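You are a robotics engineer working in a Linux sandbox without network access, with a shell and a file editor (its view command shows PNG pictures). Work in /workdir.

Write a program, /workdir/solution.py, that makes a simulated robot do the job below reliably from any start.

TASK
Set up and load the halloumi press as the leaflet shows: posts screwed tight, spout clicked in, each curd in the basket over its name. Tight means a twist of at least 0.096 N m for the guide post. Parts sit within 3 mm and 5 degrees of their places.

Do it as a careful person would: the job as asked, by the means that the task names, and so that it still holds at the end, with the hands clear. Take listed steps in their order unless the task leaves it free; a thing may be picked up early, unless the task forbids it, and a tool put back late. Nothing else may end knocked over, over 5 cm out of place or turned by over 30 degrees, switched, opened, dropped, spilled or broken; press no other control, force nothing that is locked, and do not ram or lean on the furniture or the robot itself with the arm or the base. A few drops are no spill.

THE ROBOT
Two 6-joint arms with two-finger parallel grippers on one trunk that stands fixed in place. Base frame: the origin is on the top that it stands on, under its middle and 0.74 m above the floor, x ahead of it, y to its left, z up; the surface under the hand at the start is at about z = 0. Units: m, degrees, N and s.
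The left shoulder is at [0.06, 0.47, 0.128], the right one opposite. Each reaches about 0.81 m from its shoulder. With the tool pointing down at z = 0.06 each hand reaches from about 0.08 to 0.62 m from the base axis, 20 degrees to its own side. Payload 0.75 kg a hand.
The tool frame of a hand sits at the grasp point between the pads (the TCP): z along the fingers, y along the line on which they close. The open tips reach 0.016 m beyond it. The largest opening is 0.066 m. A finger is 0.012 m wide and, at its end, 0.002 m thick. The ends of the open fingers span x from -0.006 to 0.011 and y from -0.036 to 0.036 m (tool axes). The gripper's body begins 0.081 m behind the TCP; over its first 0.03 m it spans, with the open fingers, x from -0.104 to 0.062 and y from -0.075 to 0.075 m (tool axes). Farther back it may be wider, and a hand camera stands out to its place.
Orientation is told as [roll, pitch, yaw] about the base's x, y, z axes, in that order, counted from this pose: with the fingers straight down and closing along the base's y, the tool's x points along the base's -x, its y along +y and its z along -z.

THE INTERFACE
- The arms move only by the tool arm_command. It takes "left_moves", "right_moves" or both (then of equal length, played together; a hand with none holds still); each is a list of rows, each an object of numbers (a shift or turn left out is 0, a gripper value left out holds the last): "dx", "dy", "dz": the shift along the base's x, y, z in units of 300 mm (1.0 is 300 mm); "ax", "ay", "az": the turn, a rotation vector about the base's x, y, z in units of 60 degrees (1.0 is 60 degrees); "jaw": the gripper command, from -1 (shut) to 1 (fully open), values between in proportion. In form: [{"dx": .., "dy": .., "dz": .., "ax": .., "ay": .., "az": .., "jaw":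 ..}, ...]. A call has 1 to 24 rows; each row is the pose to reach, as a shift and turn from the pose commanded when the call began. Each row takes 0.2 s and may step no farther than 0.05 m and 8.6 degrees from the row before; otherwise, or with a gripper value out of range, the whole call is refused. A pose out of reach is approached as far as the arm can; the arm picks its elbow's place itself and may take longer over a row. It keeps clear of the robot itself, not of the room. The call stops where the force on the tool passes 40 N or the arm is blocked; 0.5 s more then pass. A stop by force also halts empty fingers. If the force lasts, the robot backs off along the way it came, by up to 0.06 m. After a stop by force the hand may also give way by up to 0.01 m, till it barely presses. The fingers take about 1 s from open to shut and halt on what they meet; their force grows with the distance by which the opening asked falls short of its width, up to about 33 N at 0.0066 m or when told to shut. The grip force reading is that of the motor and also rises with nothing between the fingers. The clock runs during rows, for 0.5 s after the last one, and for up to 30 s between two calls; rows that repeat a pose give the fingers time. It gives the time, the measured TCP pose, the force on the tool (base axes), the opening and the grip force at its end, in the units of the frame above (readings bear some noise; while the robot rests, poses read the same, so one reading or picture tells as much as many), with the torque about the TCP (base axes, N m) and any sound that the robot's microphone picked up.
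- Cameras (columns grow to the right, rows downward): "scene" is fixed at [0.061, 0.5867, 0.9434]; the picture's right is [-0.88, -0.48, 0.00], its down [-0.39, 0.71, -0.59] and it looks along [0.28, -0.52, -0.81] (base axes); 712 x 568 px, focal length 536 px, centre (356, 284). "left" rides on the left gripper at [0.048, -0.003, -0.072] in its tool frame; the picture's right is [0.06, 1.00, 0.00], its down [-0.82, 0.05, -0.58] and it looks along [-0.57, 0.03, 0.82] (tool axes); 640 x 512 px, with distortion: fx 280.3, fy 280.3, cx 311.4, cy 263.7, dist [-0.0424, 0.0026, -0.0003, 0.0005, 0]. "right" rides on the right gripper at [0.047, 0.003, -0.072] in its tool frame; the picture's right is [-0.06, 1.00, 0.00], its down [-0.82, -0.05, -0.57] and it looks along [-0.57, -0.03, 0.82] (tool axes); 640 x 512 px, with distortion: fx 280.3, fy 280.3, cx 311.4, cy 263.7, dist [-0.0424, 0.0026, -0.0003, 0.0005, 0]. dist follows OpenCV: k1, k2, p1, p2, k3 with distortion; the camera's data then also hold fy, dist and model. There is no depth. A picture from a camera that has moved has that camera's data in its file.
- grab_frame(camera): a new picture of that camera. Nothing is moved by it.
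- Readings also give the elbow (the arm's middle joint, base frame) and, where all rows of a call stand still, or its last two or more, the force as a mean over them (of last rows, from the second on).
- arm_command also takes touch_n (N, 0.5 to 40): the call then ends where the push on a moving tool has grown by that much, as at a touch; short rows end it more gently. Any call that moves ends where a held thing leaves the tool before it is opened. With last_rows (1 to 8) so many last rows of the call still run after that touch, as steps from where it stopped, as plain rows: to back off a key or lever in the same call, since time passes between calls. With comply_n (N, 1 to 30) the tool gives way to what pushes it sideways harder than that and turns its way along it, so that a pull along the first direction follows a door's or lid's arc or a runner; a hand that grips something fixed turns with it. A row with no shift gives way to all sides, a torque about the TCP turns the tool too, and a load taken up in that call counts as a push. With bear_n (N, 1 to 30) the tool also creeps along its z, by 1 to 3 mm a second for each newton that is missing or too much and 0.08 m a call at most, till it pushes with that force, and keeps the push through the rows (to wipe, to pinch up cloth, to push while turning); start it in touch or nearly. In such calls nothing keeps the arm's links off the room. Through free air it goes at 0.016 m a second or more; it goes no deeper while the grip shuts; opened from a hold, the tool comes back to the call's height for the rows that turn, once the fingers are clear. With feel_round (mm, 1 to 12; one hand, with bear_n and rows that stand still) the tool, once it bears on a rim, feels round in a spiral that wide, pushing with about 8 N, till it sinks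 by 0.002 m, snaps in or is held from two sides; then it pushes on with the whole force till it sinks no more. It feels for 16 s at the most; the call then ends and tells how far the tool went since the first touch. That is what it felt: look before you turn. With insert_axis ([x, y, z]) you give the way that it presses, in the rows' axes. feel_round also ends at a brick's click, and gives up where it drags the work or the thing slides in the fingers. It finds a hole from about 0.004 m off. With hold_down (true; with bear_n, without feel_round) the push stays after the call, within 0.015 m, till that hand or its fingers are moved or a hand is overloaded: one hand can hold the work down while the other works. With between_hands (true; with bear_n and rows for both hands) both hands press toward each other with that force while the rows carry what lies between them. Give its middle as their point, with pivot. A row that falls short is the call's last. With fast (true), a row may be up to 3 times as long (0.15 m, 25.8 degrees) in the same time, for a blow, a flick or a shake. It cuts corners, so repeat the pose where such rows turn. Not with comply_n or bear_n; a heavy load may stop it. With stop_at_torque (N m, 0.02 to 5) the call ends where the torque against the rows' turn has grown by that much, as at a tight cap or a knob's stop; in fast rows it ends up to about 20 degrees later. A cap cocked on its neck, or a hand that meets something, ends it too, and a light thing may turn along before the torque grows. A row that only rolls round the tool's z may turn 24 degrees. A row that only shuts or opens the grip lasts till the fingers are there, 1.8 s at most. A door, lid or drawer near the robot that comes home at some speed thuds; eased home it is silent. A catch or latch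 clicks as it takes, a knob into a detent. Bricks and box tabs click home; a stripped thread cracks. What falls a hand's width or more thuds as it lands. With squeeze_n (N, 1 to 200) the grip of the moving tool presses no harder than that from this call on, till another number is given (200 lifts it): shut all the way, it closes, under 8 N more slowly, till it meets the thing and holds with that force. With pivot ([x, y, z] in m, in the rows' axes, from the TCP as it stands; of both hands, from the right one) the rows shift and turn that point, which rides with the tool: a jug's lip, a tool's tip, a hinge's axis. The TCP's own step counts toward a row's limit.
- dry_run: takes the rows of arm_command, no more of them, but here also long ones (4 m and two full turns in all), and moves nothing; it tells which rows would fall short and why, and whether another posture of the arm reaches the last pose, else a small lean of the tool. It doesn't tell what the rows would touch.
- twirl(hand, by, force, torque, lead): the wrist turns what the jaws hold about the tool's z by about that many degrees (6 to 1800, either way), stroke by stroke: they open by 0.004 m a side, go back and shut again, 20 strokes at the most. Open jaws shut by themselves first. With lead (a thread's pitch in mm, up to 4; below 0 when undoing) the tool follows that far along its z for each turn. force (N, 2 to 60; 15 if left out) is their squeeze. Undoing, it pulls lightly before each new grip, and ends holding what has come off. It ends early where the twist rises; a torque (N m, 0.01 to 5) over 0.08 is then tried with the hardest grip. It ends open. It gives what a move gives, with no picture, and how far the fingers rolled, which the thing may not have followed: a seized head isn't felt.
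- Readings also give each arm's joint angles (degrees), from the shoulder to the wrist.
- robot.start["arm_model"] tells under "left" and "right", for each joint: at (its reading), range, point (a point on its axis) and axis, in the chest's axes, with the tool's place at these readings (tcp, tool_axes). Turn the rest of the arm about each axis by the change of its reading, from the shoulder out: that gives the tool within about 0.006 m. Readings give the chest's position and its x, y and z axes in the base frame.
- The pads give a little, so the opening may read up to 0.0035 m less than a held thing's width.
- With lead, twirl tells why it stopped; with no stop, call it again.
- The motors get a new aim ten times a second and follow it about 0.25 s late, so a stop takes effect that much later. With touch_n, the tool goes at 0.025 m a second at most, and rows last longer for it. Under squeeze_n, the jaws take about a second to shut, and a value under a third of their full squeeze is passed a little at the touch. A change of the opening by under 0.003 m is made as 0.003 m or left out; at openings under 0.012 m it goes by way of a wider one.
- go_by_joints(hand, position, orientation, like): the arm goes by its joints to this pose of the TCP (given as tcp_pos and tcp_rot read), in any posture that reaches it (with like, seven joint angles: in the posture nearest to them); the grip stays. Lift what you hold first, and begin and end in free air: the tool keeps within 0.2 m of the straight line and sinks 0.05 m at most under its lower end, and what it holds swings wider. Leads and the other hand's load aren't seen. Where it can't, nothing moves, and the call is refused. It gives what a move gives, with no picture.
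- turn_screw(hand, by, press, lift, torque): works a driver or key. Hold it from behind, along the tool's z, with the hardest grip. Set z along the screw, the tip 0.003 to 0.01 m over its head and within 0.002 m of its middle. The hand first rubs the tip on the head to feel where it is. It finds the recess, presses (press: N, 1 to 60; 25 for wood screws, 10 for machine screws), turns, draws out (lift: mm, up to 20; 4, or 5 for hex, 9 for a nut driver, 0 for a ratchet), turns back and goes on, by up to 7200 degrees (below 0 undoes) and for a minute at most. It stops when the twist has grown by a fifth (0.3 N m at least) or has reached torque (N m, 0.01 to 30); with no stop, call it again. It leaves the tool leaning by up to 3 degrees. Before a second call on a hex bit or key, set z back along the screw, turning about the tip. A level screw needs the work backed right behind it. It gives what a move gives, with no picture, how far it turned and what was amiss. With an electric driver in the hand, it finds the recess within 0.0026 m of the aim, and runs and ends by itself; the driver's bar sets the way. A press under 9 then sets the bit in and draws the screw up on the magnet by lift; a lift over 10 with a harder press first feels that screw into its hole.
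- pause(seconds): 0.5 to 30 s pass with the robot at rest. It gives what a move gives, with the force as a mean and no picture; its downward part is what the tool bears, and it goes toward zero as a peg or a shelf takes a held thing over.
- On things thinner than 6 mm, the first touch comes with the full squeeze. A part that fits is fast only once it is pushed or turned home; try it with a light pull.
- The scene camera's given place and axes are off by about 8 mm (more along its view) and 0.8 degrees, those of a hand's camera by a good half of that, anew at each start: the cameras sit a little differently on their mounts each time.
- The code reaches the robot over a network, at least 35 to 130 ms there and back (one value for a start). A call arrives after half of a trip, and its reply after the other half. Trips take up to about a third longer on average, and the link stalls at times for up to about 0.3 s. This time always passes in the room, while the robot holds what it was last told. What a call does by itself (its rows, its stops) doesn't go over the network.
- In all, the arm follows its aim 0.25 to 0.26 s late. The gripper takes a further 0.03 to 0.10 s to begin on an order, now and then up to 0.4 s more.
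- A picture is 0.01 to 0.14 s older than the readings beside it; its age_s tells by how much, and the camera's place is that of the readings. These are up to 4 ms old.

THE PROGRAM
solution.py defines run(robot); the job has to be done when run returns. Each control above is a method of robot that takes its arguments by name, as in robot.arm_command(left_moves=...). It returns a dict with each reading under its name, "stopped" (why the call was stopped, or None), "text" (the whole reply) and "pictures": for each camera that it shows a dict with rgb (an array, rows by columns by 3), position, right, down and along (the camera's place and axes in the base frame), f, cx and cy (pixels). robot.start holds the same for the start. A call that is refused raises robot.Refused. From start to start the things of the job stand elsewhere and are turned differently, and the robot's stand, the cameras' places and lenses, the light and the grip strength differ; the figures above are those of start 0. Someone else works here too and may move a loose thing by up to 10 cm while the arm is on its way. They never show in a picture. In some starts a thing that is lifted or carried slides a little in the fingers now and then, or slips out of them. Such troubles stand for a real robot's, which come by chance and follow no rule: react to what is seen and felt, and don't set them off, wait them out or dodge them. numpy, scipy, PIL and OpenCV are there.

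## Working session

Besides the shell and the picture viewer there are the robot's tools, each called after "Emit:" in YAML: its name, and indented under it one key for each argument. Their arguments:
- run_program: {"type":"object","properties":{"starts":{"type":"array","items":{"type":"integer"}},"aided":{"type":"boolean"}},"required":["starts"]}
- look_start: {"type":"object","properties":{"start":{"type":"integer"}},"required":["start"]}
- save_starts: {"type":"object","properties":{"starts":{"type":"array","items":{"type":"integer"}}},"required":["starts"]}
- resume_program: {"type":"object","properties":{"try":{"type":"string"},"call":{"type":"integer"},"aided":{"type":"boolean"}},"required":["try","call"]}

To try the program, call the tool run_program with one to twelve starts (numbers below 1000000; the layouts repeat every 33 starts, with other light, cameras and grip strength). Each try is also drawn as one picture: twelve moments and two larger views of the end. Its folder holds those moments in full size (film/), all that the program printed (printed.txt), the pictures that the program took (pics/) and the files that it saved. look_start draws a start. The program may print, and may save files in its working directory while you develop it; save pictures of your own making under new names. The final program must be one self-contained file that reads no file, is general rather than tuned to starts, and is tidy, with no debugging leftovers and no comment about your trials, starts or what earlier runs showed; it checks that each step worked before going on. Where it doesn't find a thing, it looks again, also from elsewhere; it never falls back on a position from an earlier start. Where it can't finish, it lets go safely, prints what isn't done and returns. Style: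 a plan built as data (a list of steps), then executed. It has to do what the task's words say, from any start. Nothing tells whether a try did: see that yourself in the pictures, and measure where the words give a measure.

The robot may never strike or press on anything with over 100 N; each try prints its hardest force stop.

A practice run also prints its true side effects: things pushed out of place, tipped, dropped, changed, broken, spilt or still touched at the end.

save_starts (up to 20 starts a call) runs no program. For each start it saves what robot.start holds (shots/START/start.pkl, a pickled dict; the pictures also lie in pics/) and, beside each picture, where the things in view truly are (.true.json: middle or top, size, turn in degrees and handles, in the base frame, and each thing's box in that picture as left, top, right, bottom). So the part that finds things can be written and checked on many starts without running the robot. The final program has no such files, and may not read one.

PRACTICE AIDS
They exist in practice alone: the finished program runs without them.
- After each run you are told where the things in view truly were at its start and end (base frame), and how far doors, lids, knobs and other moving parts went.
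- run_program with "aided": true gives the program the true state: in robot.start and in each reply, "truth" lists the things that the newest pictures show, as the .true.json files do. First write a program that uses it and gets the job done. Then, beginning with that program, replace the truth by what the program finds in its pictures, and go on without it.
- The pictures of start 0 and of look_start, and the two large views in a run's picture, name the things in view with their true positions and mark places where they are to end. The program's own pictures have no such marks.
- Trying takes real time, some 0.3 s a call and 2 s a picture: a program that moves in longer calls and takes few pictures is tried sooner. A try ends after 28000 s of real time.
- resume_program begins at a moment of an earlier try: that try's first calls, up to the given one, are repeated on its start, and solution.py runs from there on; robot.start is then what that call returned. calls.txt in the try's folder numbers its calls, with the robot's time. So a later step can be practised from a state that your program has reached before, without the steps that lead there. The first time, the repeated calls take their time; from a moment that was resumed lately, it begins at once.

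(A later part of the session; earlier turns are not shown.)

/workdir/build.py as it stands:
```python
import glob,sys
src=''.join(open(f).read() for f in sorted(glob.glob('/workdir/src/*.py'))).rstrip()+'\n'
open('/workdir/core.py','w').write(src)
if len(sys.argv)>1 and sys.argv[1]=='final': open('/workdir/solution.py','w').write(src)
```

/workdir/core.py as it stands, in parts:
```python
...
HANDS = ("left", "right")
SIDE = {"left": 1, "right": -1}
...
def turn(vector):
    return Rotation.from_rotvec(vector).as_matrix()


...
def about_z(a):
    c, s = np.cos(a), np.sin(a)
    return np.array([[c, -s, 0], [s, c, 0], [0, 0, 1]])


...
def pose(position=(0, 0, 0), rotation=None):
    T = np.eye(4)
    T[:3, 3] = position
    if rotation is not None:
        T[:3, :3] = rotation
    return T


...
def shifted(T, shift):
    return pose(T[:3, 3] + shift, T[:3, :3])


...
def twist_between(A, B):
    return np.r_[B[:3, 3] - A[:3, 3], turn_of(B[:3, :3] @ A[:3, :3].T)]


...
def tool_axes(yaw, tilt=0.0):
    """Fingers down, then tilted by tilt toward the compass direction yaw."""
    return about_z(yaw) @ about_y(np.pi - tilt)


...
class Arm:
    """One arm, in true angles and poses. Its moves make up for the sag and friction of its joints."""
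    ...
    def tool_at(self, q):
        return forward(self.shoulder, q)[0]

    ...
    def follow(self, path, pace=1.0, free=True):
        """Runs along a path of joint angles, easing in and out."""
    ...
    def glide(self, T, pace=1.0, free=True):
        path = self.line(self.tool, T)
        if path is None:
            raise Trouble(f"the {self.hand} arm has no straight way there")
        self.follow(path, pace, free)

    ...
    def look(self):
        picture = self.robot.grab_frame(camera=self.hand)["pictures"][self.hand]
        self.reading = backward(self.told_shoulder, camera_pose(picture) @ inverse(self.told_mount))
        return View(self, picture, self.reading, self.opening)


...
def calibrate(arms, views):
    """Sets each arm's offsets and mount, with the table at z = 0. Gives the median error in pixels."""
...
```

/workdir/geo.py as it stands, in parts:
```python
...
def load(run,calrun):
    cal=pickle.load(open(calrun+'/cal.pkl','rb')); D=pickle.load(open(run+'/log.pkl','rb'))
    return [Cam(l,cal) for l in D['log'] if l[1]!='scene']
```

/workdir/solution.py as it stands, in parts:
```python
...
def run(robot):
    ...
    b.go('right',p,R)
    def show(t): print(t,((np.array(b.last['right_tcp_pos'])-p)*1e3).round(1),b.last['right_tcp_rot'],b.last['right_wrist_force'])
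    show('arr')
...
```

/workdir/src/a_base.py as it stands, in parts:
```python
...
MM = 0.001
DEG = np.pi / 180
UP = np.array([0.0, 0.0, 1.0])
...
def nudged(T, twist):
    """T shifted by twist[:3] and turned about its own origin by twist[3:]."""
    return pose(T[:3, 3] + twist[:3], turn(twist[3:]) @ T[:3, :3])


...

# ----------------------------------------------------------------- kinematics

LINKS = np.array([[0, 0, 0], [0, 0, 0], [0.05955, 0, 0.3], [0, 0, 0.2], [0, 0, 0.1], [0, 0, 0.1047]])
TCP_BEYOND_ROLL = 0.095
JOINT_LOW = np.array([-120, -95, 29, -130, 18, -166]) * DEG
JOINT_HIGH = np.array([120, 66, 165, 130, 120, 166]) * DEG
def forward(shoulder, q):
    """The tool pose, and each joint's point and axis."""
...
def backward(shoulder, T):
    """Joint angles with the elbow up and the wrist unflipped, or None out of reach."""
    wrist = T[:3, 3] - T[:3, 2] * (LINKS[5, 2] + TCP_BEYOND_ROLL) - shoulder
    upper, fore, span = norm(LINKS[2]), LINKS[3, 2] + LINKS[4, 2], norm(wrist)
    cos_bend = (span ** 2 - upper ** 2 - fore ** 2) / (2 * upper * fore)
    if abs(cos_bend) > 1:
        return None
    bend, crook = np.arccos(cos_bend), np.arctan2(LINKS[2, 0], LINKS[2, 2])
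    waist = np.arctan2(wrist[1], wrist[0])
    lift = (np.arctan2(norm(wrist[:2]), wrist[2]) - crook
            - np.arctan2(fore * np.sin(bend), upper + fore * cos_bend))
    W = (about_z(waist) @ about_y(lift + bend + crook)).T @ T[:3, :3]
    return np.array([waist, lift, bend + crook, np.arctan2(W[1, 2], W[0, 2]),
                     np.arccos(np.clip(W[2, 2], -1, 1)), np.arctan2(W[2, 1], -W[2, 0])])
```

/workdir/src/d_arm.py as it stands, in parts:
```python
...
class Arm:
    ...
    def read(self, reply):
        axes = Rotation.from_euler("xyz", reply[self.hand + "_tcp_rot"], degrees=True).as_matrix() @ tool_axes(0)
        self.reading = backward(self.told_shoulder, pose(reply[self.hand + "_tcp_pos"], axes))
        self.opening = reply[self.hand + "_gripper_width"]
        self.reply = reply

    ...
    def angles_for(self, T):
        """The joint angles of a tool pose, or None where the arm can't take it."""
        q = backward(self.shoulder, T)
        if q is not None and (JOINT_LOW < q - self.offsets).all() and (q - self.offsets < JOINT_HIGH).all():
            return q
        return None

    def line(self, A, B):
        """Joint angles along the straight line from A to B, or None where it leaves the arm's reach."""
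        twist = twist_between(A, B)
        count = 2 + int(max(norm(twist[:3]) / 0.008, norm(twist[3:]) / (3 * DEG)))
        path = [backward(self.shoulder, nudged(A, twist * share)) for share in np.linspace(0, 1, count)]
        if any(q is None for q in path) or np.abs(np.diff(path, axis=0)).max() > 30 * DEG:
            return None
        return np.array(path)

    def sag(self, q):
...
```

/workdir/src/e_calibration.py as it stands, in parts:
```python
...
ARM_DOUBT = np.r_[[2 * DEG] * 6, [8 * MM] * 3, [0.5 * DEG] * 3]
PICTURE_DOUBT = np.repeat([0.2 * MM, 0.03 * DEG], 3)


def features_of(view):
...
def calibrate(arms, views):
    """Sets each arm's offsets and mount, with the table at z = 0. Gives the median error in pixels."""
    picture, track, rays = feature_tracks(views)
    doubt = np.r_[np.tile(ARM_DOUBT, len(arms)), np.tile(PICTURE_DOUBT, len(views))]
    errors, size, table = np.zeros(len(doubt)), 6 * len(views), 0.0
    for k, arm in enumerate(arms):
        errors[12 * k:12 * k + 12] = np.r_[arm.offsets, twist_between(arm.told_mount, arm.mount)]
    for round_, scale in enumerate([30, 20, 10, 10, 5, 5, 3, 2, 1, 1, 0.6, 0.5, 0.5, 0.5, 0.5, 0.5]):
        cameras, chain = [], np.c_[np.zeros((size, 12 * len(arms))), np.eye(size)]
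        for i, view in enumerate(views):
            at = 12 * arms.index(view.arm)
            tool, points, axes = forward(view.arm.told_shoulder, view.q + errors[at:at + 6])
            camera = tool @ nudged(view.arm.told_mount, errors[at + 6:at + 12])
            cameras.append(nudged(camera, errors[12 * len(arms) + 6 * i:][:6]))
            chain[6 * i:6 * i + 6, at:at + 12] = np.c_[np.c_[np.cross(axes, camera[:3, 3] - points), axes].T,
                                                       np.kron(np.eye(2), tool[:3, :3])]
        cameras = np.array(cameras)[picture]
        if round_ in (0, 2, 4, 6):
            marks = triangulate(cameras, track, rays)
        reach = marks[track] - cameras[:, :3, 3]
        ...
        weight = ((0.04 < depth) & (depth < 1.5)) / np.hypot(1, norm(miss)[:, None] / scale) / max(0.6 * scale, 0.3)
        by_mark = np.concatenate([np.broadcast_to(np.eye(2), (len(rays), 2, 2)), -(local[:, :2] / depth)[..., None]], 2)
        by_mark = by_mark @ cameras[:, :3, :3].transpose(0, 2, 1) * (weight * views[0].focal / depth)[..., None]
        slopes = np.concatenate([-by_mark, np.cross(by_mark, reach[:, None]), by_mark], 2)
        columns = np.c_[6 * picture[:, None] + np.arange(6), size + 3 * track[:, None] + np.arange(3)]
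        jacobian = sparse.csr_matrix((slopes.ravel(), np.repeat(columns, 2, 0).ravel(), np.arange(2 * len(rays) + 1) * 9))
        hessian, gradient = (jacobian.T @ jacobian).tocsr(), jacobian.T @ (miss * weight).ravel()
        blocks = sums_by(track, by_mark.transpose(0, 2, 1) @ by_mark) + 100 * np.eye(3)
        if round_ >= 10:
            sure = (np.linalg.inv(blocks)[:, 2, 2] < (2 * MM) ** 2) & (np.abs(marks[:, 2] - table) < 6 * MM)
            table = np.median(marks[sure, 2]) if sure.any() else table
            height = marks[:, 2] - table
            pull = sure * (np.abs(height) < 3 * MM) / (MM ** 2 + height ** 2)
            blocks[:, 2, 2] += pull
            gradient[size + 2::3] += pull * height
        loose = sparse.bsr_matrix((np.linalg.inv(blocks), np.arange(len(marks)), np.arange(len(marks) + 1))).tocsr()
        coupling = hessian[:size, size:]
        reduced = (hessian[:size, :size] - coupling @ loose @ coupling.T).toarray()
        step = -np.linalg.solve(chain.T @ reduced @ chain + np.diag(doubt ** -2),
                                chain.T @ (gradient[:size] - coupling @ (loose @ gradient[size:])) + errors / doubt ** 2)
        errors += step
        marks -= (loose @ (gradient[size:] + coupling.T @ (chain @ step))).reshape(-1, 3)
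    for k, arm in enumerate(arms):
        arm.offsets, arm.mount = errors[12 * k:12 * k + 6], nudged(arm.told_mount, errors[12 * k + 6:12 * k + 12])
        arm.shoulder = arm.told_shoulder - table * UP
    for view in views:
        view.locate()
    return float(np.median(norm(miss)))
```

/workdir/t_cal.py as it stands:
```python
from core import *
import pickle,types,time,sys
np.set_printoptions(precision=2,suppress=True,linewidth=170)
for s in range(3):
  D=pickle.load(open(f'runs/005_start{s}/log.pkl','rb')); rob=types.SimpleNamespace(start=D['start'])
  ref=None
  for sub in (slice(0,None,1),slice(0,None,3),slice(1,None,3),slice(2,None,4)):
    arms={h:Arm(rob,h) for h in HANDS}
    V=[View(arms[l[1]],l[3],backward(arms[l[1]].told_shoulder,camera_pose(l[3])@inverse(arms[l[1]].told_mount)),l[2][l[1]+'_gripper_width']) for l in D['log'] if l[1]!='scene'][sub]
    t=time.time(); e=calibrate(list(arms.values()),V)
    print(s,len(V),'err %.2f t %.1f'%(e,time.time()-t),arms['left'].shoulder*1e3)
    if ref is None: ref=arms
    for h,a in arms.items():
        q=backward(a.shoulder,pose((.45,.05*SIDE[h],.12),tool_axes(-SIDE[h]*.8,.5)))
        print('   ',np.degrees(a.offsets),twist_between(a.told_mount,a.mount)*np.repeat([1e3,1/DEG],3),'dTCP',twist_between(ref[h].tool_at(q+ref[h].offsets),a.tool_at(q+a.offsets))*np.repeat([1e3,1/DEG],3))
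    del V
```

```bash
cd /workdir; python3 - <<'E'
s=open('/workdir/src/a_base.py').read()
s=s.replace('''with the elbow up and the wrist unflipped, or None out of reach."""''','''with the elbow up and the wrist unflipped; out of reach, the arm is stretched."""''')
s=s.replace('''    cos_bend = (span ** 2 - upper ** 2 - fore ** 2) / (2 * upper * fore)
    if abs(cos_bend) > 1:
        return None
''','''    cos_bend = np.clip((span ** 2 - upper ** 2 - fore ** 2) / (2 * upper * fore), -1, 1)
''')
s=s.replace('''

# ----------------------------------------------------------------- kinematics''','''

# ----------------------------------------------------------------- kinematics''')
s=s.rstrip()+'''


def within_limits(q, grace=0.0):
    return bool(((JOINT_LOW - grace < q) & (q < JOINT_HIGH + grace)).all())


'''
open('/workdir/src/a_base.py','w').write(s)
s=open('/workdir/src/d_arm.py').read()
s=s.replace('''        if q is not None and (JOINT_LOW < q - self.offsets).all() and (q - self.offsets < JOINT_HIGH).all():
            return q
        return None
''','''        return q if within_limits(q) else None
''')
s=s.replace('''        path = [backward(self.shoulder, nudged(A, twist * share)) for share in np.linspace(0, 1, count)]
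        if any(q is None for q in path) or np.abs(np.diff(path, axis=0)).max() > 30 * DEG:
            return None
        return np.array(path)
''','''        path = np.array([backward(self.shoulder, nudged(A, twist * share)) for share in np.linspace(0, 1, count)])
        return path if within_limits(path[1:], 5 * DEG) and np.abs(np.diff(path, axis=0)).max() < 30 * DEG else None
''')
open('/workdir/src/d_arm.py','w').write(s)
s=open('/workdir/src/e_calibration.py').read()
s=s.replace('''    doubt = np.r_[np.tile(ARM_DOUBT, len(arms)), np.tile(PICTURE_DOUBT, len(views))]
    errors, size, table = np.zeros(len(doubt)), 6 * len(views), 0.0
''','''    doubt = np.r_[np.tile(ARM_DOUBT, len(arms)), np.tile(PICTURE_DOUBT, len(views)), TABLE_DOUBT]
    errors, size = np.zeros(len(doubt)), 6 * len(views)
''')
s=s.replace("PICTURE_DOUBT = np.repeat([0.2 * MM, 0.03 * DEG], 3)\n","PICTURE_DOUBT = np.repeat([0.2 * MM, 0.03 * DEG], 3)\nTABLE_DOUBT = 3 * MM\n")
s=s.replace("np.eye(size)]","np.eye(size), np.arange(size) % 6 == 2]")
s=s.replace("forward(view.arm.told_shoulder, view.q","forward(view.arm.told_shoulder + errors[-1] * UP, view.q")
s=s.replace('''        if round_ >= 10:
            sure = (np.linalg.inv(blocks)[:, 2, 2] < (2 * MM) ** 2) & (np.abs(marks[:, 2] - table) < 6 * MM)
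            table = np.median(marks[sure, 2]) if sure.any() else table
            height = marks[:, 2] - table
            pull = sure * (np.abs(height) < 3 * MM) / (MM ** 2 + height ** 2)
''','''        if round_ >= 10:
            height = marks[:, 2]
            sure = (np.linalg.inv(blocks)[:, 2, 2] < (2 * MM) ** 2) & (np.abs(height) < (8 if round_ < 13 else 3) * MM)
            pull = sure / (MM ** 2 + height ** 2)
''')
s=s.replace("arm.told_shoulder - table * UP","arm.told_shoulder + errors[-1] * UP")
open('/workdir/src/e_calibration.py','w').write(s)
E
python3 build.py; sed -i 's/slice(2,None,4))/slice(2,None,3),slice(2,None,4))/' t_cal.py; python3 t_cal.py
```

```text
0 90 err 0.23 t 18.4 [ 60.   470.   125.72]
    [-0.49  0.04 -0.33  1.3  -1.66  3.12] [-0.46  2.05 -3.75 -0.14  0.12  0.19] dTCP [0. 0. 0. 0. 0. 0.]
    [-0.39 -0.01 -0.44  0.88 -0.86 -0.6 ] [-4.83 -1.83 -0.18  0.3  -0.31 -0.03] dTCP [0. 0. 0. 0. 0. 0.]
0 30 err 0.19 t 6.8 [ 60.   470.   125.51]
    [-0.47  0.06 -0.25  1.31 -1.75  3.16] [-0.64  2.32 -4.22 -0.11  0.14  0.19] dTCP [ 0.05  0.17 -0.81  0.02 -0.   -0.02]
    [-0.4   0.04 -0.44  0.87 -0.9  -0.62] [-4.84 -1.9  -0.21  0.29 -0.3  -0.03] dTCP [ 0.18 -0.01 -0.6  -0.01 -0.   -0.  ]
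0 30 err 0.20 t 6.7 [ 60.  470.  126.3]
    [-0.47  0.03 -0.41  1.3  -1.58  3.16] [-0.55  2.17 -3.47 -0.19  0.12  0.19] dTCP [ 0.23  0.05  1.06  0.   -0.02 -0.  ]
    [-0.37  0.01 -0.51  0.86 -0.81 -0.57] [-5.07 -1.75 -0.41  0.28 -0.31 -0.03] dTCP [ 0.03  0.23  0.85  0.01 -0.01 -0.01]
0 30 err 0.18 t 6.9 [ 60.   470.   125.35]
    [-0.53 -0.02 -0.3   1.3  -1.65  3.1 ] [-0.32  2.18 -4.39 -0.16  0.11  0.19] dTCP [-0.46 -0.18  0.02 -0.02 -0.   -0.02]
    [-0.35 -0.12 -0.39  0.87 -0.86 -0.6 ] [-4.81 -2.02 -0.14  0.33 -0.34 -0.03] dTCP [-0.39  0.11  0.44  0.04 -0.05  0.04]
0 22 err 0.18 t 5.2 [ 60.   470.   125.55]
    [-0.47  0.03 -0.49  1.29 -1.49  3.13] [-0.55  1.68 -3.76 -0.21  0.15  0.19] dTCP [ 0.22 -0.03  0.72 -0.01  0.01  0.03]
    [-0.36 -0.05 -0.34  0.89 -0.93 -0.6 ] [-4.7  -1.98 -1.13  0.28 -0.34 -0.03] dTCP [-0.32  0.03 -0.26  0.02 -0.    0.01]
1 90 err 0.25 t 17.0 [ 60.   470.   126.83]
    [ 0.81 -0.25  0.06 -1.73  0.76  1.49] [-3.35 -2.93  3.21 -0.47  0.5   0.1 ] dTCP [0. 0. 0. 0. 0. 0.]
    [-0.14 -0.41  0.29  0.83 -0.74  2.54] [ 7.19  6.   -9.5   0.17 -0.42  0.14] dTCP [0. 0. 0. 0. 0. 0.]
1 30 err 0.19 t 6.0 [ 60.   470.   126.15]
    [ 0.76 -0.29  0.05 -1.71  0.78  1.52] [-3.34 -2.72  3.48 -0.46  0.46  0.1 ] dTCP [-0.33 -0.31 -0.26  0.   -0.05 -0.09]
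    [-0.15 -0.44  0.29  0.82 -0.72  2.56] [ 7.58  6.22 -9.76  0.19 -0.42  0.14] dTCP [ 0.09 -0.18 -0.41  0.01 -0.   -0.03]
1 30 err 0.21 t 6.1 [ 60.   470.   126.87]
    [ 0.79 -0.18  0.07 -1.74  0.68  1.55] [-3.52 -2.5   3.46 -0.43  0.48  0.11] dTCP [-0.09 -0.33 -0.63  0.02 -0.01 -0.08]
    [-0.16 -0.36  0.24  0.83 -0.7   2.52] [ 7.53  5.58 -8.92  0.16 -0.42  0.14] dTCP [ 0.27 -0.11 -0.15 -0.04  0.01 -0.  ]
1 30 err 0.22 t 6.0 [ 60.   470.   127.03]
    [ 0.85 -0.31  0.11 -1.76  0.77  1.49] [-3.   -3.24  3.3  -0.49  0.49  0.1 ] dTCP [ 0.05  0.4   0.46 -0.02  0.02  0.05]
    [-0.09 -0.4   0.23  0.84 -0.69  2.57] [ 7.02  6.09 -9.25  0.2  -0.4   0.14] dTCP [-0.31  0.4   0.45  0.01  0.02  0.02]
1 22 err 0.20 t 5.3 [ 60.   470.   127.14]
    [ 0.74 -0.27  0.08 -1.71  0.75  1.46] [-3.07 -2.87  3.34 -0.5   0.44  0.1 ] dTCP [-0.54 -0.45  0.41 -0.01 -0.02 -0.06]
    [-0.11 -0.46  0.23  0.83 -0.66  2.54] [ 7.25  6.05 -8.9   0.2  -0.43  0.14] dTCP [-0.21  0.25  1.16  0.03 -0.03  0.03]
2 90 err 0.23 t 17.9 [ 60.   470.   127.52]
    [ 0.57  0.28 -0.31 -1.12  1.   -0.14] [  8.17  -0.19 -12.21  -0.2    0.23  -0.01] dTCP [0. 0. 0. 0. 0. 0.]
    [ 0.33  0.31 -0.2  -0.82  0.06 -1.64] [-1.24  2.19  1.42 -0.03 -0.74 -0.11] dTCP [0. 0. 0. 0. 0. 0.]
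2 30 err 0.20 t 6.6 [ 60.   470.   126.88]
    [ 0.58  0.15 -0.13 -1.15  0.95 -0.2 ] [  8.6   -0.64 -12.43  -0.17   0.19  -0.01] dTCP [-0.45  0.43 -0.48 -0.04  0.04  0.07]
    [ 0.44  0.29 -0.19 -0.77  0.07 -1.63] [-1.57  2.    1.08 -0.02 -0.72 -0.11] dTCP [-0.92  0.75 -0.58  0.03  0.04  0.09]
2 30 err 0.20 t 6.7 [ 60.   470.   127.06]
    [ 0.53  0.31 -0.4  -1.11  1.07 -0.19] [  8.26   0.   -12.15  -0.2    0.21  -0.01] dTCP [-0.21 -0.42 -0.26 -0.    0.01 -0.01]
    [ 0.29  0.3  -0.29 -0.81  0.13 -1.67] [-0.94  2.34  1.59 -0.03 -0.73 -0.11] dTCP [ 0.43 -0.19  0.14  0.01 -0.03 -0.02]
2 30 err 0.19 t 6.3 [ 60.   470.   127.01]
    [ 0.59  0.22 -0.23 -1.15  0.97 -0.14] [  8.36  -0.14 -12.35  -0.2    0.22  -0.01] dTCP [-0.13  0.26 -0.44 -0.02  0.02  0.02]
    [ 0.38  0.26 -0.14 -0.85  0.02 -1.64] [-1.13  2.3   1.34 -0.01 -0.73 -0.11] dTCP [-0.39  0.17 -0.35 -0.   -0.05  0.06]
2 22 err 0.19 t 5.0 [ 60.   470.   127.93]
    [ 0.53  0.3  -0.34 -1.11  1.   -0.18] [  8.32  -0.13 -11.96  -0.22   0.2   -0.01] dTCP [-0.24 -0.34  0.37 -0.01  0.01 -0.01]
    [ 0.4   0.14 -0.23 -0.83  0.14 -1.6 ] [-0.91  2.13  3.75  0.07 -0.75 -0.11] dTCP [-0.48  0.35  2.16  0.09 -0.08  0.03]
```

```bash
cd /workdir; cat > build.py <<'E'
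import glob,sys
src=''.join(open(f).read() for f in sorted(glob.glob('/workdir/src/*.py'))).rstrip()+'\n'
open('/workdir/core.py','w').write(src)
if len(sys.argv)>1:
    extra=''.join('\n\n'+open(f).read() for f in sys.argv[1:] if f!='final')
    open('/workdir/solution.py','w').write(src+extra)
E
cat > x_survey.py <<'E'
import pickle
LOG=[]
_send=Arm.send
def send(self,commands,**o):
    b=self.reading.copy(); c0=self.command.copy()
    _send(self,commands,**o)
    LOG.append(dict(h=self.hand,c0=c0,cmds=np.array(commands),before=b,after=self.reading.copy(),fr=self.friction.copy(),t=self.reply['time'],F=self.reply[self.hand+'_wrist_force'],stop=self.reply['stopped']))
Arm.send=send
SURVEY = [(-15, 0.27, 0.30, -5, 0, 25), (-15, 0.42, 0.31, 15, -20, -20), (-10, 0.52, 0.32, 32, 0, 0),
          (17, 0.52, 0.32, 30, 15, 20), (17, 0.40, 0.28, 5, 0, -60), (17, 0.27, 0.33, 5, 22, 0),
          (45, 0.26, 0.28, -8, 0, -25), (49, 0.42, 0.31, 15, -22, 15), (45, 0.52, 0.32, 32, 0, -15),
          (72, 0.52, 0.30, 25, 15, 0), (75, 0.42, 0.29, 0, 0, 60), (80, 0.28, 0.31, 0, -18, 0)]
def stance(arm, inward, radius, height, tilt, sway, roll):
    side=SIDE[arm.hand]; a=-side*inward*DEG
    return backward(arm.shoulder, pose(arm.shoulder*[1,1,0]+[radius*np.cos(a),radius*np.sin(a),height], about_z(a)@turn([side*sway*DEG,0,0])@tool_axes(0,tilt*DEG)@about_z(side*roll*DEG)))
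def run(robot):
    np.set_printoptions(precision=2,suppress=True,linewidth=170)
    arms={h:Arm(robot,h) for h in HANDS}; views=[]
    def go(a,q): a.follow(np.linspace(a.q,q,20))
    for a in arms.values(): go(a,stance(a,-15,.25,.3,0,0,0))
    for a in arms.values():
        for s in SURVEY:
            q=stance(a,*s); assert within_limits(q),(s,np.degrees(q))
            go(a,q); views.append(a.look())
        go(a,stance(a,-15,.25,.3,0,0,0))
    print('cal',calibrate(list(arms.values()),views))
    tests=[]
    for a in arms.values():
        print(np.degrees(a.offsets),a.shoulder)
        for s in [(45,.45,.2,10,0,0),(50,.62,.2,35,0,0),(30,.3,.15,0,0,0),(0,.69,.13,40,0,0)][:3+(a.hand=='left')]:
            q=stance(a,*s); T=a.tool_at(q); go(a,stance(a,s[0],min(s[1],.55),.28,*s[3:])); go(a,q)
            e=lambda T: (twist_between(T,a.tool)*np.repeat([1e3,1/DEG],3))
            print(s,np.degrees(q),'\n  arr',e(T))
            for k in range(3): a.glide(T); print('  fix',e(T),np.degrees(a.friction))
            for dz in (10,20,25,27):
                U=shifted(T,-UP*dz*MM); a.glide(U,0.2); print('  down',dz,e(U))
            a.read(robot.pause(seconds=5)); print('  rest',e(U))
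            go(a,stance(a,s[0],min(s[1],.55),.28,*s[3:]))
        go(a,stance(a,-15,.25,.3,0,0,0))
    pickle.dump(dict(log=LOG),open('log.pkl','wb'))
E
python3 build.py x_survey.py; python3 - <<'E'
import sys; sys.path.insert(0,'/workdir')
from solution import *
import types
st=pickle.load(open('/workdir/shots/0/start.pkl','rb'))
for h in HANDS:
    a=Arm(types.SimpleNamespace(start=st),h)
    for s in SURVEY+[(45,.45,.2,10,0,0),(50,.62,.2,35,0,0),(30,.3,.15,0,0,0),(0,.69,.13,40,0,0)]: print(h,s,np.degrees(stance(a,*s)).round(),within_limits(stance(a,*s)))
    break
E
```

```text
left (-15, 0.27, 0.3, -5, 0, 25) [ 15. -12.  90.   0. 108.  25.] True
left (-15, 0.42, 0.31, 15, -20, -20) [ 25.   4.  72. -22.  91. -15.] True
left (-10, 0.52, 0.32, 32, 0, 0) [10. 13. 61.  0. 74. -0.] True
left (17, 0.52, 0.32, 30, 15, 20) [-23.  15.  59.  16.  77.  19.] True
left (17, 0.4, 0.28, 5, 0, -60) [-17.   6.  73.  -0.  96. -60.] True
left (17, 0.27, 0.33, 5, 22, 0) [-33. -16.  90.  23. 106.  -9.] True
left (45, 0.26, 0.28, -8, 0, -25) [-45. -13.  94.  -0. 106. -25.] True
left (49, 0.42, 0.31, 15, -22, 15) [-38.   4.  73. -24.  91.  20.] True
left (45, 0.52, 0.32, 32, 0, -15) [-45.  13.  61.   0.  74. -15.] True
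left (72, 0.52, 0.3, 25, 15, 0) [-78.  18.  57.  16.  81.  -2.] True
left (75, 0.42, 0.29, 0, 0, 60) [-75.  14.  59.   0. 107.  60.] True
left (80, 0.28, 0.31, 0, -18, 0) [-68. -12.  90. -18. 106.   8.] True
left (45, 0.45, 0.2, 10, 0, 0) [-45.  11.  82.   0.  77.  -0.] True
left (50, 0.62, 0.2, 35, 0, 0) [-50.  31.  57.  -0.  57.  -0.] True
left (30, 0.3, 0.15, 0, 0, 0) [-30.  -9. 115.  -0.  74.   0.] True
left (0, 0.69, 0.13, 40, 0, 0) [ 0. 48. 43.  0. 49.  0.] True
```

Emit:
run_program:
  starts: [0,32]

```text
start 0: the program ran to its end; ended at 296 s after 132 calls; force stops 0; side effects: none; picture: runs/007_start0/film.png
truly, at the start (base frame, m): draining board middle [0.38, -0.047, 0.048], turned -90.0 degrees; whey cup middle [0.281, -0.529, 0.023], turned 87.0 degrees; rush basket middle [0.28, 0.264, 0.018], turned 64.0 degrees; plain curd middle [0.272, -0.384, 0.022], turned 71.0 degrees; curd follower middle [0.547, 0.263, 0.015], turned 32.0 degrees; rush basket middle [0.165, 0.239, 0.018], turned 116.0 degrees; mint curd middle [0.156, -0.302, 0.022], turned -140.0 degrees; curd follower middle [0.433, 0.327, 0.015], turned -145.0 degrees; rush basket middle [0.187, 0.356, 0.018], turned -160.0 degrees; plain curd middle [0.711, -0.398, 0.022], turned -105.0 degrees; curd follower middle [0.644, 0.276, 0.015], turned -104.0 degrees; rush basket middle [0.43, 0.202, 0.018], turned 147.0 degrees; chilli curd middle [0.462, -0.403, 0.022], turned -178.0 degrees; curd follower middle [0.567, 0.356, 0.015], turned -12.0 degrees; press beam middle [0.238, -0.02, 0.028], turned -92.0 degrees; press weight middle [0.46, -0.502, 0.015], turned 145.0 degrees
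truly, at the end (base frame, m): draining board middle [0.38, -0.047, 0.048], turned -90.0 degrees; whey cup middle [0.281, -0.529, 0.023], turned 87.0 degrees; rush basket middle [0.28, 0.264, 0.018], turned 64.0 degrees; plain curd middle [0.272, -0.384, 0.022], turned 71.0 degrees; curd follower middle [0.547, 0.263, 0.015], turned 32.0 degrees; rush basket middle [0.165, 0.239, 0.018], turned 116.0 degrees; mint curd middle [0.156, -0.302, 0.022], turned -140.0 degrees; curd follower middle [0.433, 0.327, 0.015], turned -145.0 degrees; rush basket middle [0.187, 0.356, 0.018], turned -160.0 degrees; plain curd middle [0.711, -0.398, 0.022], turned -105.0 degrees; curd follower middle [0.644, 0.276, 0.015], turned -104.0 degrees; rush basket middle [0.43, 0.202, 0.018], turned 147.0 degrees; chilli curd middle [0.462, -0.403, 0.022], turned -178.0 degrees; curd follower middle [0.567, 0.356, 0.015], turned -12.0 degrees; press beam middle [0.238, -0.02, 0.028], turned -92.0 degrees; press weight middle [0.46, -0.502, 0.015], turned 145.0 degrees
  down 25 [-0.29  0.45 -0.19  0.13 -0.15  0.22]
  down 27 [ 0.81 -0.22 -0.13 -0.08  0.07  0.13]
  rest [ 1.01 -0.32  0.28 -0.13 -0.02  0.23]
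(0, 0.69, 0.13, 40, 0, 0) [ 0.   47.59 43.02  0.   49.39  0.  ] 
  arr [-1.84 -2.12 -0.24 -0.06  0.13 -0.46]
  fix [ 0.43 -0.52  0.79 -0.13 -0.08 -0.12] [0.17 0.39 0.34 0.18 0.13 0.26]
  fix [ 0.92 -0.43  0.7  -0.1  -0.28 -0.22] [0.17 0.42 0.4  0.18 0.1  0.43]
  fix [-0.9   1.25 -3.32  0.13  0.43  0.32] [0.18 0.47 0.3  0.05 0.1  0.23]
  down 10 [ 1.04  0.29  5.34  0.13 -0.36 -0.07]
  down 20 [-0.34 -0.3  -3.24 -0.09  0.32 -0.04]
  down 25 [ 0.34 -0.26  1.1  -0.12 -0.19 -0.03]
  down 27 [-0.13  0.36  0.87  0.08  0.23 -0.13]
  rest [ 0.27  0.44  1.28  0.16  0.14 -0.07]
[-0.43  0.02 -0.49  0.87 -0.9  -0.64] [ 0.06 -0.47  0.13]
(45, 0.45, 0.2, 10, 0, 0) [45.   10.99 81.73 -0.   77.28  0.  ] 
  arr [-0.22 -1.07 -1.18 -0.18  0.15  0.03]
  fix [ 0.88  0.5   1.16  0.24 -0.13  0.04] [0.37 0.6  0.5  0.1  0.16 0.41]
  fix [-0.94 -0.27  0.41 -0.25  0.09  0.02] [0.31 0.6  0.55 0.05 0.1  0.36]
  fix [-0.72 -0.17 -0.87 -0.11  0.07  0.43] [0.33 0.6  0.45 0.05 0.1  0.17]
  down 10 [-0.25  1.06  0.64  0.1   0.28  0.25]
  down 20 [ 0.42 -0.6  -1.08 -0.04 -0.27 -0.07]
  down 25 [-0.35 -0.09  1.53  0.1   0.01 -0.12]
  down 27 [-0.52 -0.17 -0.28  0.03  0.07  0.17]
  rest [-0.42 -0.27 -0.08  0.03  0.07  0.17]
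(50, 0.62, 0.2, 35, 0, 0) [50.   31.01 57.2   0.   56.79 -0.  ] 
  arr [-1.75 -1.64 -0.35  0.17  0.09  0.09]
  fix [-0.29 -1.53  0.49 -0.43  0.17 -0.02] [0.34 0.62 0.33 0.05 0.1  0.25]
  fix [ 0.01 -0.05  1.42 -0.01  0.04 -0.11] [0.34 0.62 0.5  0.08 0.27 0.18]
  fix [ 1.01  0.13  2.04  0.11 -0.28 -0.13] [0.34 0.62 0.65 0.18 0.29 0.25]
  down 10 [-0.27  0.09 -1.08 -0.14  0.03  0.1 ]
  down 20 [ 0.02  0.39  0.24  0.17  0.1  -0.16]
  down 25 [-0.53 -0.56 -1.7  -0.38  0.22  0.16]
  down 27 [-0.3   0.02 -1.68  0.04  0.1  -0.14]
  rest [-0.2   0.12 -1.18  0.09  0.17 -0.18]
(30, 0.3, 0.15, 0, 0, 0) [ 30.    -8.99 115.2    0.    73.8   -0.  ] 
  arr [-0.2   0.3  -2.48  0.    0.5  -0.13]
  fix [ 0.73 -1.93  3.28 -0.11 -0.71  0.08] [0.38 0.3  0.52 0.05 0.19 0.19]
  fix [ 0.77 -0.52  0.47  0.08 -0.26 -0.03] [0.44 0.36 0.51 0.08 0.1  0.23]
  fix [-0.25  0.91  0.15 -0.06  0.01  0.28] [0.34 0.33 0.46 0.1  0.1  0.26]
  down 10 [ 0.34  0.61  0.44  0.03 -0.17  0.15]
  down 20 [-0.26 -1.08 -0.33 -0.18  0.17 -0.08]
  down 25 [ 0.8   0.51  0.11  0.27 -0.04 -0.  ]
  down 27 [ 0.08 -0.16 -0.34 -0.26 -0.1   0.  ]
  rest [ 0.08 -0.16 -0.24 -0.26 -0.1   0.  ]

start 32: the program ran to its end; ended at 292 s after 131 calls; force stops 0; side effects: none; picture: runs/007_start32/film.png
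truly, at the start (base frame, m): draining board middle [0.38, -0.039, 0.048], turned 94.0 degrees; whey cup middle [0.146, -0.103, 0.023], turned 84.0 degrees; rush basket middle [0.123, 0.16, 0.018], turned -122.0 degrees; plain curd middle [0.609, -0.327, 0.022], turned 81.0 degrees; curd follower middle [0.483, 0.414, 0.015], turned -61.0 degrees; rush basket middle [0.316, 0.254, 0.018], turned 179.0 degrees; mint curd middle [0.36, -0.317, 0.028], turned 127.0 degrees; curd follower middle [0.35, 0.394, 0.015], turned 132.0 degrees; rush basket middle [0.408, 0.214, 0.018], turned -92.0 degrees; plain curd middle [0.603, -0.469, 0.022], turned -83.0 degrees; curd follower middle [0.51, 0.235, 0.015], turned 36.0 degrees; rush basket middle [0.656, 0.24, 0.018], turned 42.0 degrees; chilli curd middle [0.444, -0.361, 0.022], turned -9.0 degrees; curd follower middle [0.544, 0.11, 0.015], turned 90.0 degrees; press beam middle [0.22, -0.05, 0.028], turned -90.0 degrees; press weight middle [0.426, -0.539, 0.015], turned 132.0 degrees
truly, at the end (base frame, m): draining board middle [0.38, -0.039, 0.048], turned 94.0 degrees; whey cup middle [0.146, -0.103, 0.023], turned 84.0 degrees; rush basket middle [0.123, 0.16, 0.018], turned -122.0 degrees; plain curd middle [0.609, -0.327, 0.022], turned 81.0 degrees; curd follower middle [0.483, 0.414, 0.015], turned -61.0 degrees; rush basket middle [0.316, 0.254, 0.018], turned 179.0 degrees; mint curd middle [0.36, -0.317, 0.028], turned 127.0 degrees; curd follower middle [0.35, 0.394, 0.015], turned 132.0 degrees; rush basket middle [0.408, 0.214, 0.018], turned -92.0 degrees; plain curd middle [0.603, -0.469, 0.022], turned -83.0 degrees; curd follower middle [0.51, 0.235, 0.015], turned 36.0 degrees; rush basket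 middle [0.656, 0.24, 0.018], turned 42.0 degrees; chilli curd middle [0.444, -0.361, 0.022], turned -9.0 degrees; curd follower middle [0.544, 0.11, 0.015], turned 90.0 degrees; press beam middle [0.22, -0.05, 0.028], turned -90.0 degrees; press weight middle [0.426, -0.539, 0.015], turned 132.0 degrees
0.17]
  down 25 [-0.33 -0.43 -1.11 -0.04  0.07  0.12]
  down 27 [ 0.85 -0.09  0.54 -0.29 -0.16 -0.05]
  rest [ 0.64  0.1   0.43 -0.24 -0.08 -0.06]
(0, 0.69, 0.13, 40, 0, 0) [ 0.   47.59 42.99  0.   49.42  0.  ] 
  arr [ 2.09 -1.52 -0.88 -0.45 -0.09  0.3 ]
  fix [-1.77  0.6  -3.73  0.21  0.49 -0.32] [0.17 0.56 0.3  0.18 0.1  0.17]
  fix [-1.19  0.77 -1.14  0.26  0.28 -0.28] [0.2  0.64 0.49 0.18 0.1  0.4 ]
  fix [ 1.04  0.6   3.39 -0.09 -0.44  0.33] [0.21 0.66 0.3  0.09 0.1  0.19]
  down 10 [ 0.02  0.2   0.02  0.05 -0.09 -0.16]
  down 20 [-0.36  0.41  1.33  0.03 -0.28 -0.03]
  down 25 [-0.71 -0.39  0.15 -0.25 -0.04  0.06]
  down 27 [-0.02  0.43  0.5   0.06 -0.08  0.02]
  rest [-0.12  0.24  0.73 -0.01 -0.08 -0.04]
[ 1.43 -0.16  0.11 -5.53  0.21 -1.84] [ 0.06 -0.47  0.13]
(45, 0.45, 0.2, 10, 0, 0) [45.   10.99 81.7  -0.   77.31  0.  ] 
  arr [-1.63 -2.93 -2.39 -0.33  0.02  0.34]
  fix [0.12 0.28 1.4  0.03 0.21 0.23] [0.37 0.54 0.37 0.05 0.1  0.51]
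  fix [ 1.51  0.54  1.4   0.12 -0.19 -0.27] [0.4  0.6  0.58 0.05 0.14 0.4 ]
  fix [ 0.11  0.74 -1.43  0.03 -0.08  0.27] [0.37 0.64 0.49 0.05 0.1  0.29]
  down 10 [-0.26 -1.75 -0.92 -0.28  0.28 -0.11]
  down 20 [-0.3  -0.61 -1.51 -0.26  0.29 -0.03]
  down 25 [-0.38  0.59 -0.    0.02 -0.01  0.08]
  down 27 [-0.8  -0.41 -1.2  -0.11  0.14  0.02]
  rest [-0.6   0.09 -0.1  -0.04  0.06  0.01]
(50, 0.62, 0.2, 35, 0, 0) [50.   31.01 57.17  0.   56.82  0.  ] 
  arr [ 0.72 -2.2  -0.82 -0.16  0.02 -0.19]
  fix [-1.24  2.73 -0.76  0.26  0.17  0.29] [0.22 0.44 0.3  0.05 0.35 0.22]
  fix [ 0.58  0.21 -1.82  0.    0.21  0.07] [0.17 0.56 0.34 0.18 0.36 0.32]
  fix [ 0.41 -0.3  -2.37 -0.18  0.16  0.05] [0.2  0.64 0.31 0.18 0.36 0.39]
  down 10 [ 1.94 -1.31 -2.36 -0.37 -0.23 -0.33]
  down 20 [ 0.62  0.53  0.17  0.01 -0.27 -0.08]
  down 25 [-0.98 -0.15 -1.15 -0.1   0.33  0.  ]
  down 27 [-0.56  0.72  1.56  0.17  0.04  0.05]
  rest [-0.34  0.71  2.06  0.17  0.04  0.03]
(30, 0.3, 0.15, 0, 0, 0) [ 30.    -9.   115.17   0.    73.83  -0.  ] 
  arr [ 1.1   1.18 -2.29 -0.29  0.54  0.1 ]
  fix [-1.29 -0.55  2.86  0.4  -0.59 -0.16] [0.2  0.33 0.3  0.18 0.27 0.24]
  fix [-2.27 -0.91 -0.04 -0.02  0.23  0.1 ] [0.2  0.48 0.47 0.18 0.17 0.18]
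  fix [ 1.46  1.33 -0.63  0.17 -0.13  0.05] [0.2  0.35 0.39 0.18 0.1  0.2 ]
  down 10 [-0.58 -0.17 -0.76 -0.09  0.07  0.11]
  down 20 [ 0.77  0.44  1.24  0.14 -0.25  0.19]
  down 25 [-1.09  0.38 -0.19  0.04  0.23 -0.04]
  down 27 [-0.98  0.    0.65 -0.04  0.2   0.08]
  rest [-0.69  0.    0.95 -0.04  0.19 -0.03]
```

```bash
cd /workdir; cat > an7.py <<'E'
from core import *
import pickle,sys
np.set_printoptions(precision=2,suppress=True,linewidth=200)
L=pickle.load(open('runs/007_start0/log.pkl','rb'))['log']
sh=np.array([.06,-.47,.128]); h='right'
T=None; out=[]
for l in L:
    if l['h']!=h: continue
    A=forward(sh,l['c0'])[0]
    if T is None: T=A
    C=[backward(sh,nudged(T,twist_between(A,forward(sh,c)[0]))) for c in l['cmds']]
    c0=backward(sh,T); T=forward(sh,C[-1])[0]
    out.append((c0,np.array(C),l))
for j in range(6):
  print('joint',j)
  for c0,C,l in out[14:33]:
    b=l['before'][j]
    print('  n',len(C),'start e %.2f'%np.degrees(c0[j]-b),' peak e %.2f  rest e %.2f moved %.2f'%tuple(np.degrees([C[-2,j]-l['after'][j],C[-1,j]-l['after'][j],l['after'][j]-b])), ' peak-before %.2f'%np.degrees(C[-2,j]-b))
E
python3 an7.py
```

```text
joint 0
  n 19 start e 0.06  peak e 0.31  rest e -0.02 moved 60.20  peak-before 60.52
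  n 8 start e -0.02  peak e 0.39  rest e 0.06 moved 0.01  peak-before 0.40
  n 4 start e 0.06  peak e 0.47  rest e 0.14 moved 0.00  peak-before 0.47
  n 4 start e 0.14  peak e 0.35  rest e -0.02 moved 0.19  peak-before 0.55
  n 4 start e -0.02  peak e -0.30  rest e 0.01 moved -0.09  peak-before -0.39
  n 5 start e 0.01  peak e 0.05  rest e 0.05 moved -0.05  peak-before -0.00
  n 5 start e 0.05  peak e 0.02  rest e 0.02 moved 0.03  peak-before 0.05
  n 4 start e 0.02  peak e 0.03  rest e 0.03 moved -0.01  peak-before 0.02
  n 4 start e 0.03  peak e 0.04  rest e 0.04 moved -0.01  peak-before 0.03
  n 9 start e 0.06  peak e 0.03  rest e 0.02 moved 0.04  peak-before 0.06
  n 10 start e 0.02  peak e 0.39  rest e 0.06 moved 4.96  peak-before 5.35
  n 9 start e 0.06  peak e 0.10  rest e 0.10 moved -0.01  peak-before 0.08
  n 4 start e 0.10  peak e 0.41  rest e 0.09 moved 0.01  peak-before 0.42
  n 4 start e 0.09  peak e 0.40  rest e 0.06 moved 0.05  peak-before 0.45
  n 4 start e 0.06  peak e 0.07  rest e 0.07 moved -0.02  peak-before 0.05
  n 8 start e 0.07  peak e 0.03  rest e 0.03 moved 0.03  peak-before 0.07
  n 5 start e 0.03  peak e 0.06  rest e 0.06 moved -0.03  peak-before 0.03
  n 4 start e 0.06  peak e 0.07  rest e 0.07 moved -0.01  peak-before 0.06
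  n 4 start e 0.07  peak e 0.04  rest e 0.04 moved 0.03  peak-before 0.07
joint 1
  n 19 start e -0.27  peak e -0.15  rest e -0.75 moved 32.04  peak-before 31.88
  n 8 start e -0.75  peak e -1.37  rest e -0.77 moved -1.68  peak-before -3.05
  n 4 start e -0.77  peak e -0.76  rest e -0.77 moved 0.01  peak-before -0.75
  n 4 start e -0.77  peak e -0.75  rest e -0.75 moved -0.02  peak-before -0.77
  n 4 start e -0.75  peak e -0.74  rest e -0.74 moved -0.02  peak-before -0.75
  n 5 start e -0.74  peak e -0.37  rest e -0.96 moved 0.34  peak-before -0.02
  n 5 start e -0.96  peak e -0.77  rest e -0.77 moved -0.11  peak-before -0.87
  n 4 start e -0.77  peak e -0.24  rest e -0.74 moved 0.08  peak-before -0.16
  n 4 start e -0.74  peak e -0.17  rest e -0.74 moved 0.12  peak-before -0.05
  n 9 start e -0.74  peak e -0.32  rest e -0.93 moved 1.41  peak-before 1.09
  n 10 start e -0.93  peak e -0.61  rest e -1.20 moved 3.03  peak-before 2.43
  n 9 start e -1.20  peak e -0.15  rest e -0.75 moved 14.50  peak-before 14.35
  n 4 start e -0.75  peak e -0.12  rest e -0.72 moved 0.65  peak-before 0.53
  n 4 start e -0.72  peak e -0.77  rest e -0.76 moved 0.05  peak-before -0.72
  n 4 start e -0.76  peak e -1.36  rest e -0.75 moved -0.02  peak-before -1.38
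  n 8 start e -0.75  peak e -0.81  rest e -0.81 moved 0.02  peak-before -0.79
  n 5 start e -0.81  peak e -0.77  rest e -0.77 moved 0.01  peak-before -0.77
  n 4 start e -0.77  peak e -0.25  rest e -0.87 moved 0.14  peak-before -0.10
  n 4 start e -0.87  peak e -1.37  rest e -0.81 moved -0.09  peak-before -1.46
joint 2
  n 19 start e -0.25  peak e -0.93  rest e -0.33 moved -31.20  peak-before -32.13
  n 8 start e -0.33  peak e 0.07  rest e -0.52 moved 17.59  peak-before 17.66
  n 4 start e -0.52  peak e -0.93  rest e -0.33 moved -0.41  peak-before -1.34
  n 4 start e -0.33  peak e 0.16  rest e -0.34 moved 0.11  peak-before 0.27
  n 4 start e -0.34  peak e -0.02  rest e -0.57 moved 0.28  peak-before 0.26
  n 5 start e -0.57  peak e 0.39  rest e -0.07 moved 1.15  peak-before 1.54
  n 5 start e -0.07  peak e 0.02  rest e -0.63 moved 2.43  peak-before 2.45
  n 4 start e -0.63  peak e 0.13  rest e -0.34 moved 0.33  peak-before 0.46
  n 4 start e -0.34  peak e -0.01  rest e -0.53 moved 0.55  peak-before 0.54
  n 9 start e -0.50  peak e -0.78  rest e -0.34 moved -22.47  peak-before -23.25
  n 10 start e -0.34  peak e 0.32  rest e -0.14 moved 2.00  peak-before 2.32
  n 9 start e -0.14  peak e -1.47  rest e -1.04 moved -7.46  peak-before -8.93
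  n 4 start e -1.04  peak e -1.26  rest e -0.82 moved -1.44  peak-before -2.71
  n 4 start e -0.82  peak e -0.27  rest e -0.60 moved -0.11  peak-before -0.38
  n 4 start e -0.60  peak e 0.04  rest e -0.46 moved 0.03  peak-before 0.07
  n 8 start e -0.46  peak e 0.00  rest e -0.65 moved 2.32  peak-before 2.32
  n 5 start e -0.65  peak e 0.07  rest e -0.56 moved 1.72  peak-before 1.79
  n 4 start e -0.56  peak e 0.12  rest e -0.55 moved 0.89  peak-before 1.01
  n 4 start e -0.55  peak e -0.18  rest e -0.87 moved 0.68  peak-before 0.50
joint 3
  n 19 start e -0.09  peak e -0.24  rest e -0.14 moved -0.80  peak-before -1.04
  n 8 start e -0.14  peak e -0.25  rest e -0.15 moved -0.07  peak-before -0.32
  n 4 start e -0.15  peak e -0.25  rest e -0.25 moved 0.10  peak-before -0.15
  n 4 start e -0.25  peak e -0.12  rest e -0.02 moved -0.23  peak-before -0.35
  n 4 start e -0.02  peak e -0.07  rest e -0.13 moved 0.17  peak-before 0.10
  n 5 start e -0.13  peak e -0.48  rest e -0.43 moved 0.28  peak-before -0.20
  n 5 start e -0.43  peak e -0.22  rest e -0.03 moved -0.56  peak-before -0.78
  n 4 start e -0.03  peak e -0.15  rest e -0.21 moved 0.30  peak-before 0.15
  n 4 start e -0.21  peak e -0.33  rest e -0.29 moved 0.05  peak-before -0.29
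  n 9 start e -0.29  peak e -0.40  rest e -0.30 moved -0.03  peak-before -0.44
  n 10 start e -0.30  peak e -0.48  rest e -0.48 moved 0.05  peak-before -0.42
  n 9 start e -0.48  peak e -0.74  rest e -0.64 moved 0.14  peak-before -0.60
  n 4 start e -0.64  peak e -0.60  rest e -0.50 moved -0.40  peak-before -1.00
  n 4 start e -0.50  peak e -0.46  rest e -0.51 moved 0.07  peak-before -0.39
  n 4 start e -0.51  peak e -0.23  rest e -0.31 moved -0.17  peak-before -0.39
  n 8 start e -0.31  peak e -0.23  rest e -0.41 moved 0.21  peak-before -0.02
  n 5 start e -0.41  peak e -0.51  rest e -0.51 moved 0.09  peak-before -0.42
  n 4 start e -0.51  peak e -0.67  rest e -0.49 moved -0.03  peak-before -0.69
  n 4 start e -0.49  peak e -0.64  rest e -0.46 moved -0.06  peak-before -0.70
joint 4
  n 19 start e -0.37  peak e -0.23  rest e -0.03 moved -9.63  peak-before -9.86
  n 8 start e -0.03  peak e -0.26  rest e -0.07 moved -15.61  peak-before -15.87
  n 4 start e -0.07  peak e -0.20  rest e 0.01 moved -0.10  peak-before -0.30
  n 4 start e 0.01  peak e -0.20  rest e -0.37 moved 0.41  peak-before 0.21
  n 4 start e -0.37  peak e -0.27  rest e -0.17 moved -0.37  peak-before -0.64
  n 5 start e -0.17  peak e -0.63  rest e -0.53 moved -1.49  peak-before -2.12
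  n 5 start e -0.53  peak e -0.20  rest e 0.07 moved -2.62  peak-before -2.82
  n 4 start e 0.07  peak e -0.42  rest e -0.32 moved -0.32  peak-before -0.74
  n 4 start e -0.32  peak e -0.38  rest e -0.19 moved -0.58  peak-before -0.95
  n 9 start e -0.23  peak e -0.05  rest e -0.21 moved 21.07  peak-before 21.02
  n 10 start e -0.21  peak e -0.38  rest e -0.21 moved -30.24  peak-before -30.61
  n 9 start e -0.21  peak e 0.04  rest e 0.21 moved -6.94  peak-before -6.89
  n 4 start e 0.21  peak e -0.30  rest e -0.46 moved 1.30  peak-before 1.00
  n 4 start e -0.46  peak e -0.56  rest e -0.46 moved -0.34  peak-before -0.90
  n 4 start e -0.46  peak e -0.60  rest e -0.33 moved -0.31  peak-before -0.91
  n 8 start e -0.33  peak e -0.62  rest e -0.33 moved -1.94  peak-before -2.57
  n 5 start e -0.33  peak e -0.60  rest e -0.30 moved -1.93  peak-before -2.52
  n 4 start e -0.30  peak e -0.95  rest e -0.67 moved -0.54  peak-before -1.49
  n 4 start e -0.67  peak e -0.58  rest e -0.22 moved -0.99  peak-before -1.57
joint 5
  n 19 start e -0.08  peak e 0.18  rest e -0.18 moved 0.64  peak-before 0.82
  n 8 start e -0.18  peak e -0.03  rest e -0.03 moved -0.06  peak-before -0.09
  n 4 start e -0.03  peak e 0.34  rest e -0.01 moved -0.02  peak-before 0.32
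  n 4 start e -0.01  peak e 0.23  rest e -0.18 moved 0.23  peak-before 0.47
  n 4 start e -0.18  peak e -0.08  rest e 0.28 moved -0.51  peak-before -0.59
  n 5 start e 0.28  peak e 0.56  rest e 0.38 moved 0.10  peak-before 0.66
  n 5 start e 0.38  peak e 0.47  rest e 0.14 moved 0.41  peak-before 0.87
  n 4 start e 0.14  peak e -0.20  rest e 0.08 moved 0.01  peak-before -0.19
  n 4 start e 0.08  peak e -0.00  rest e 0.33 moved -0.31  peak-before -0.32
  n 9 start e 0.35  peak e 0.45  rest e 0.22 moved 0.15  peak-before 0.60
  n 10 start e 0.22  peak e 0.45  rest e 0.45 moved 0.01  peak-before 0.46
  n 9 start e 0.45  peak e 0.59  rest e 0.59 moved -0.09  peak-before 0.49
  n 4 start e 0.59  peak e 0.68  rest e 0.45 moved 0.13  peak-before 0.80
  n 4 start e 0.45  peak e 0.54  rest e 0.29 moved 0.17  peak-before 0.72
  n 4 start e 0.29  peak e 0.05  rest e 0.23 moved -0.00  peak-before 0.05
  n 8 start e 0.23  peak e 0.15  rest e 0.40 moved -0.23  peak-before -0.07
  n 5 start e 0.40  peak e 0.39  rest e 0.18 moved 0.28  peak-before 0.67
  n 4 start e 0.18  peak e 0.32  rest e 0.49 moved -0.40  peak-before -0.08
  n 4 start e 0.49  peak e 0.37  rest e 0.19 moved 0.41  peak-before 0.79
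```

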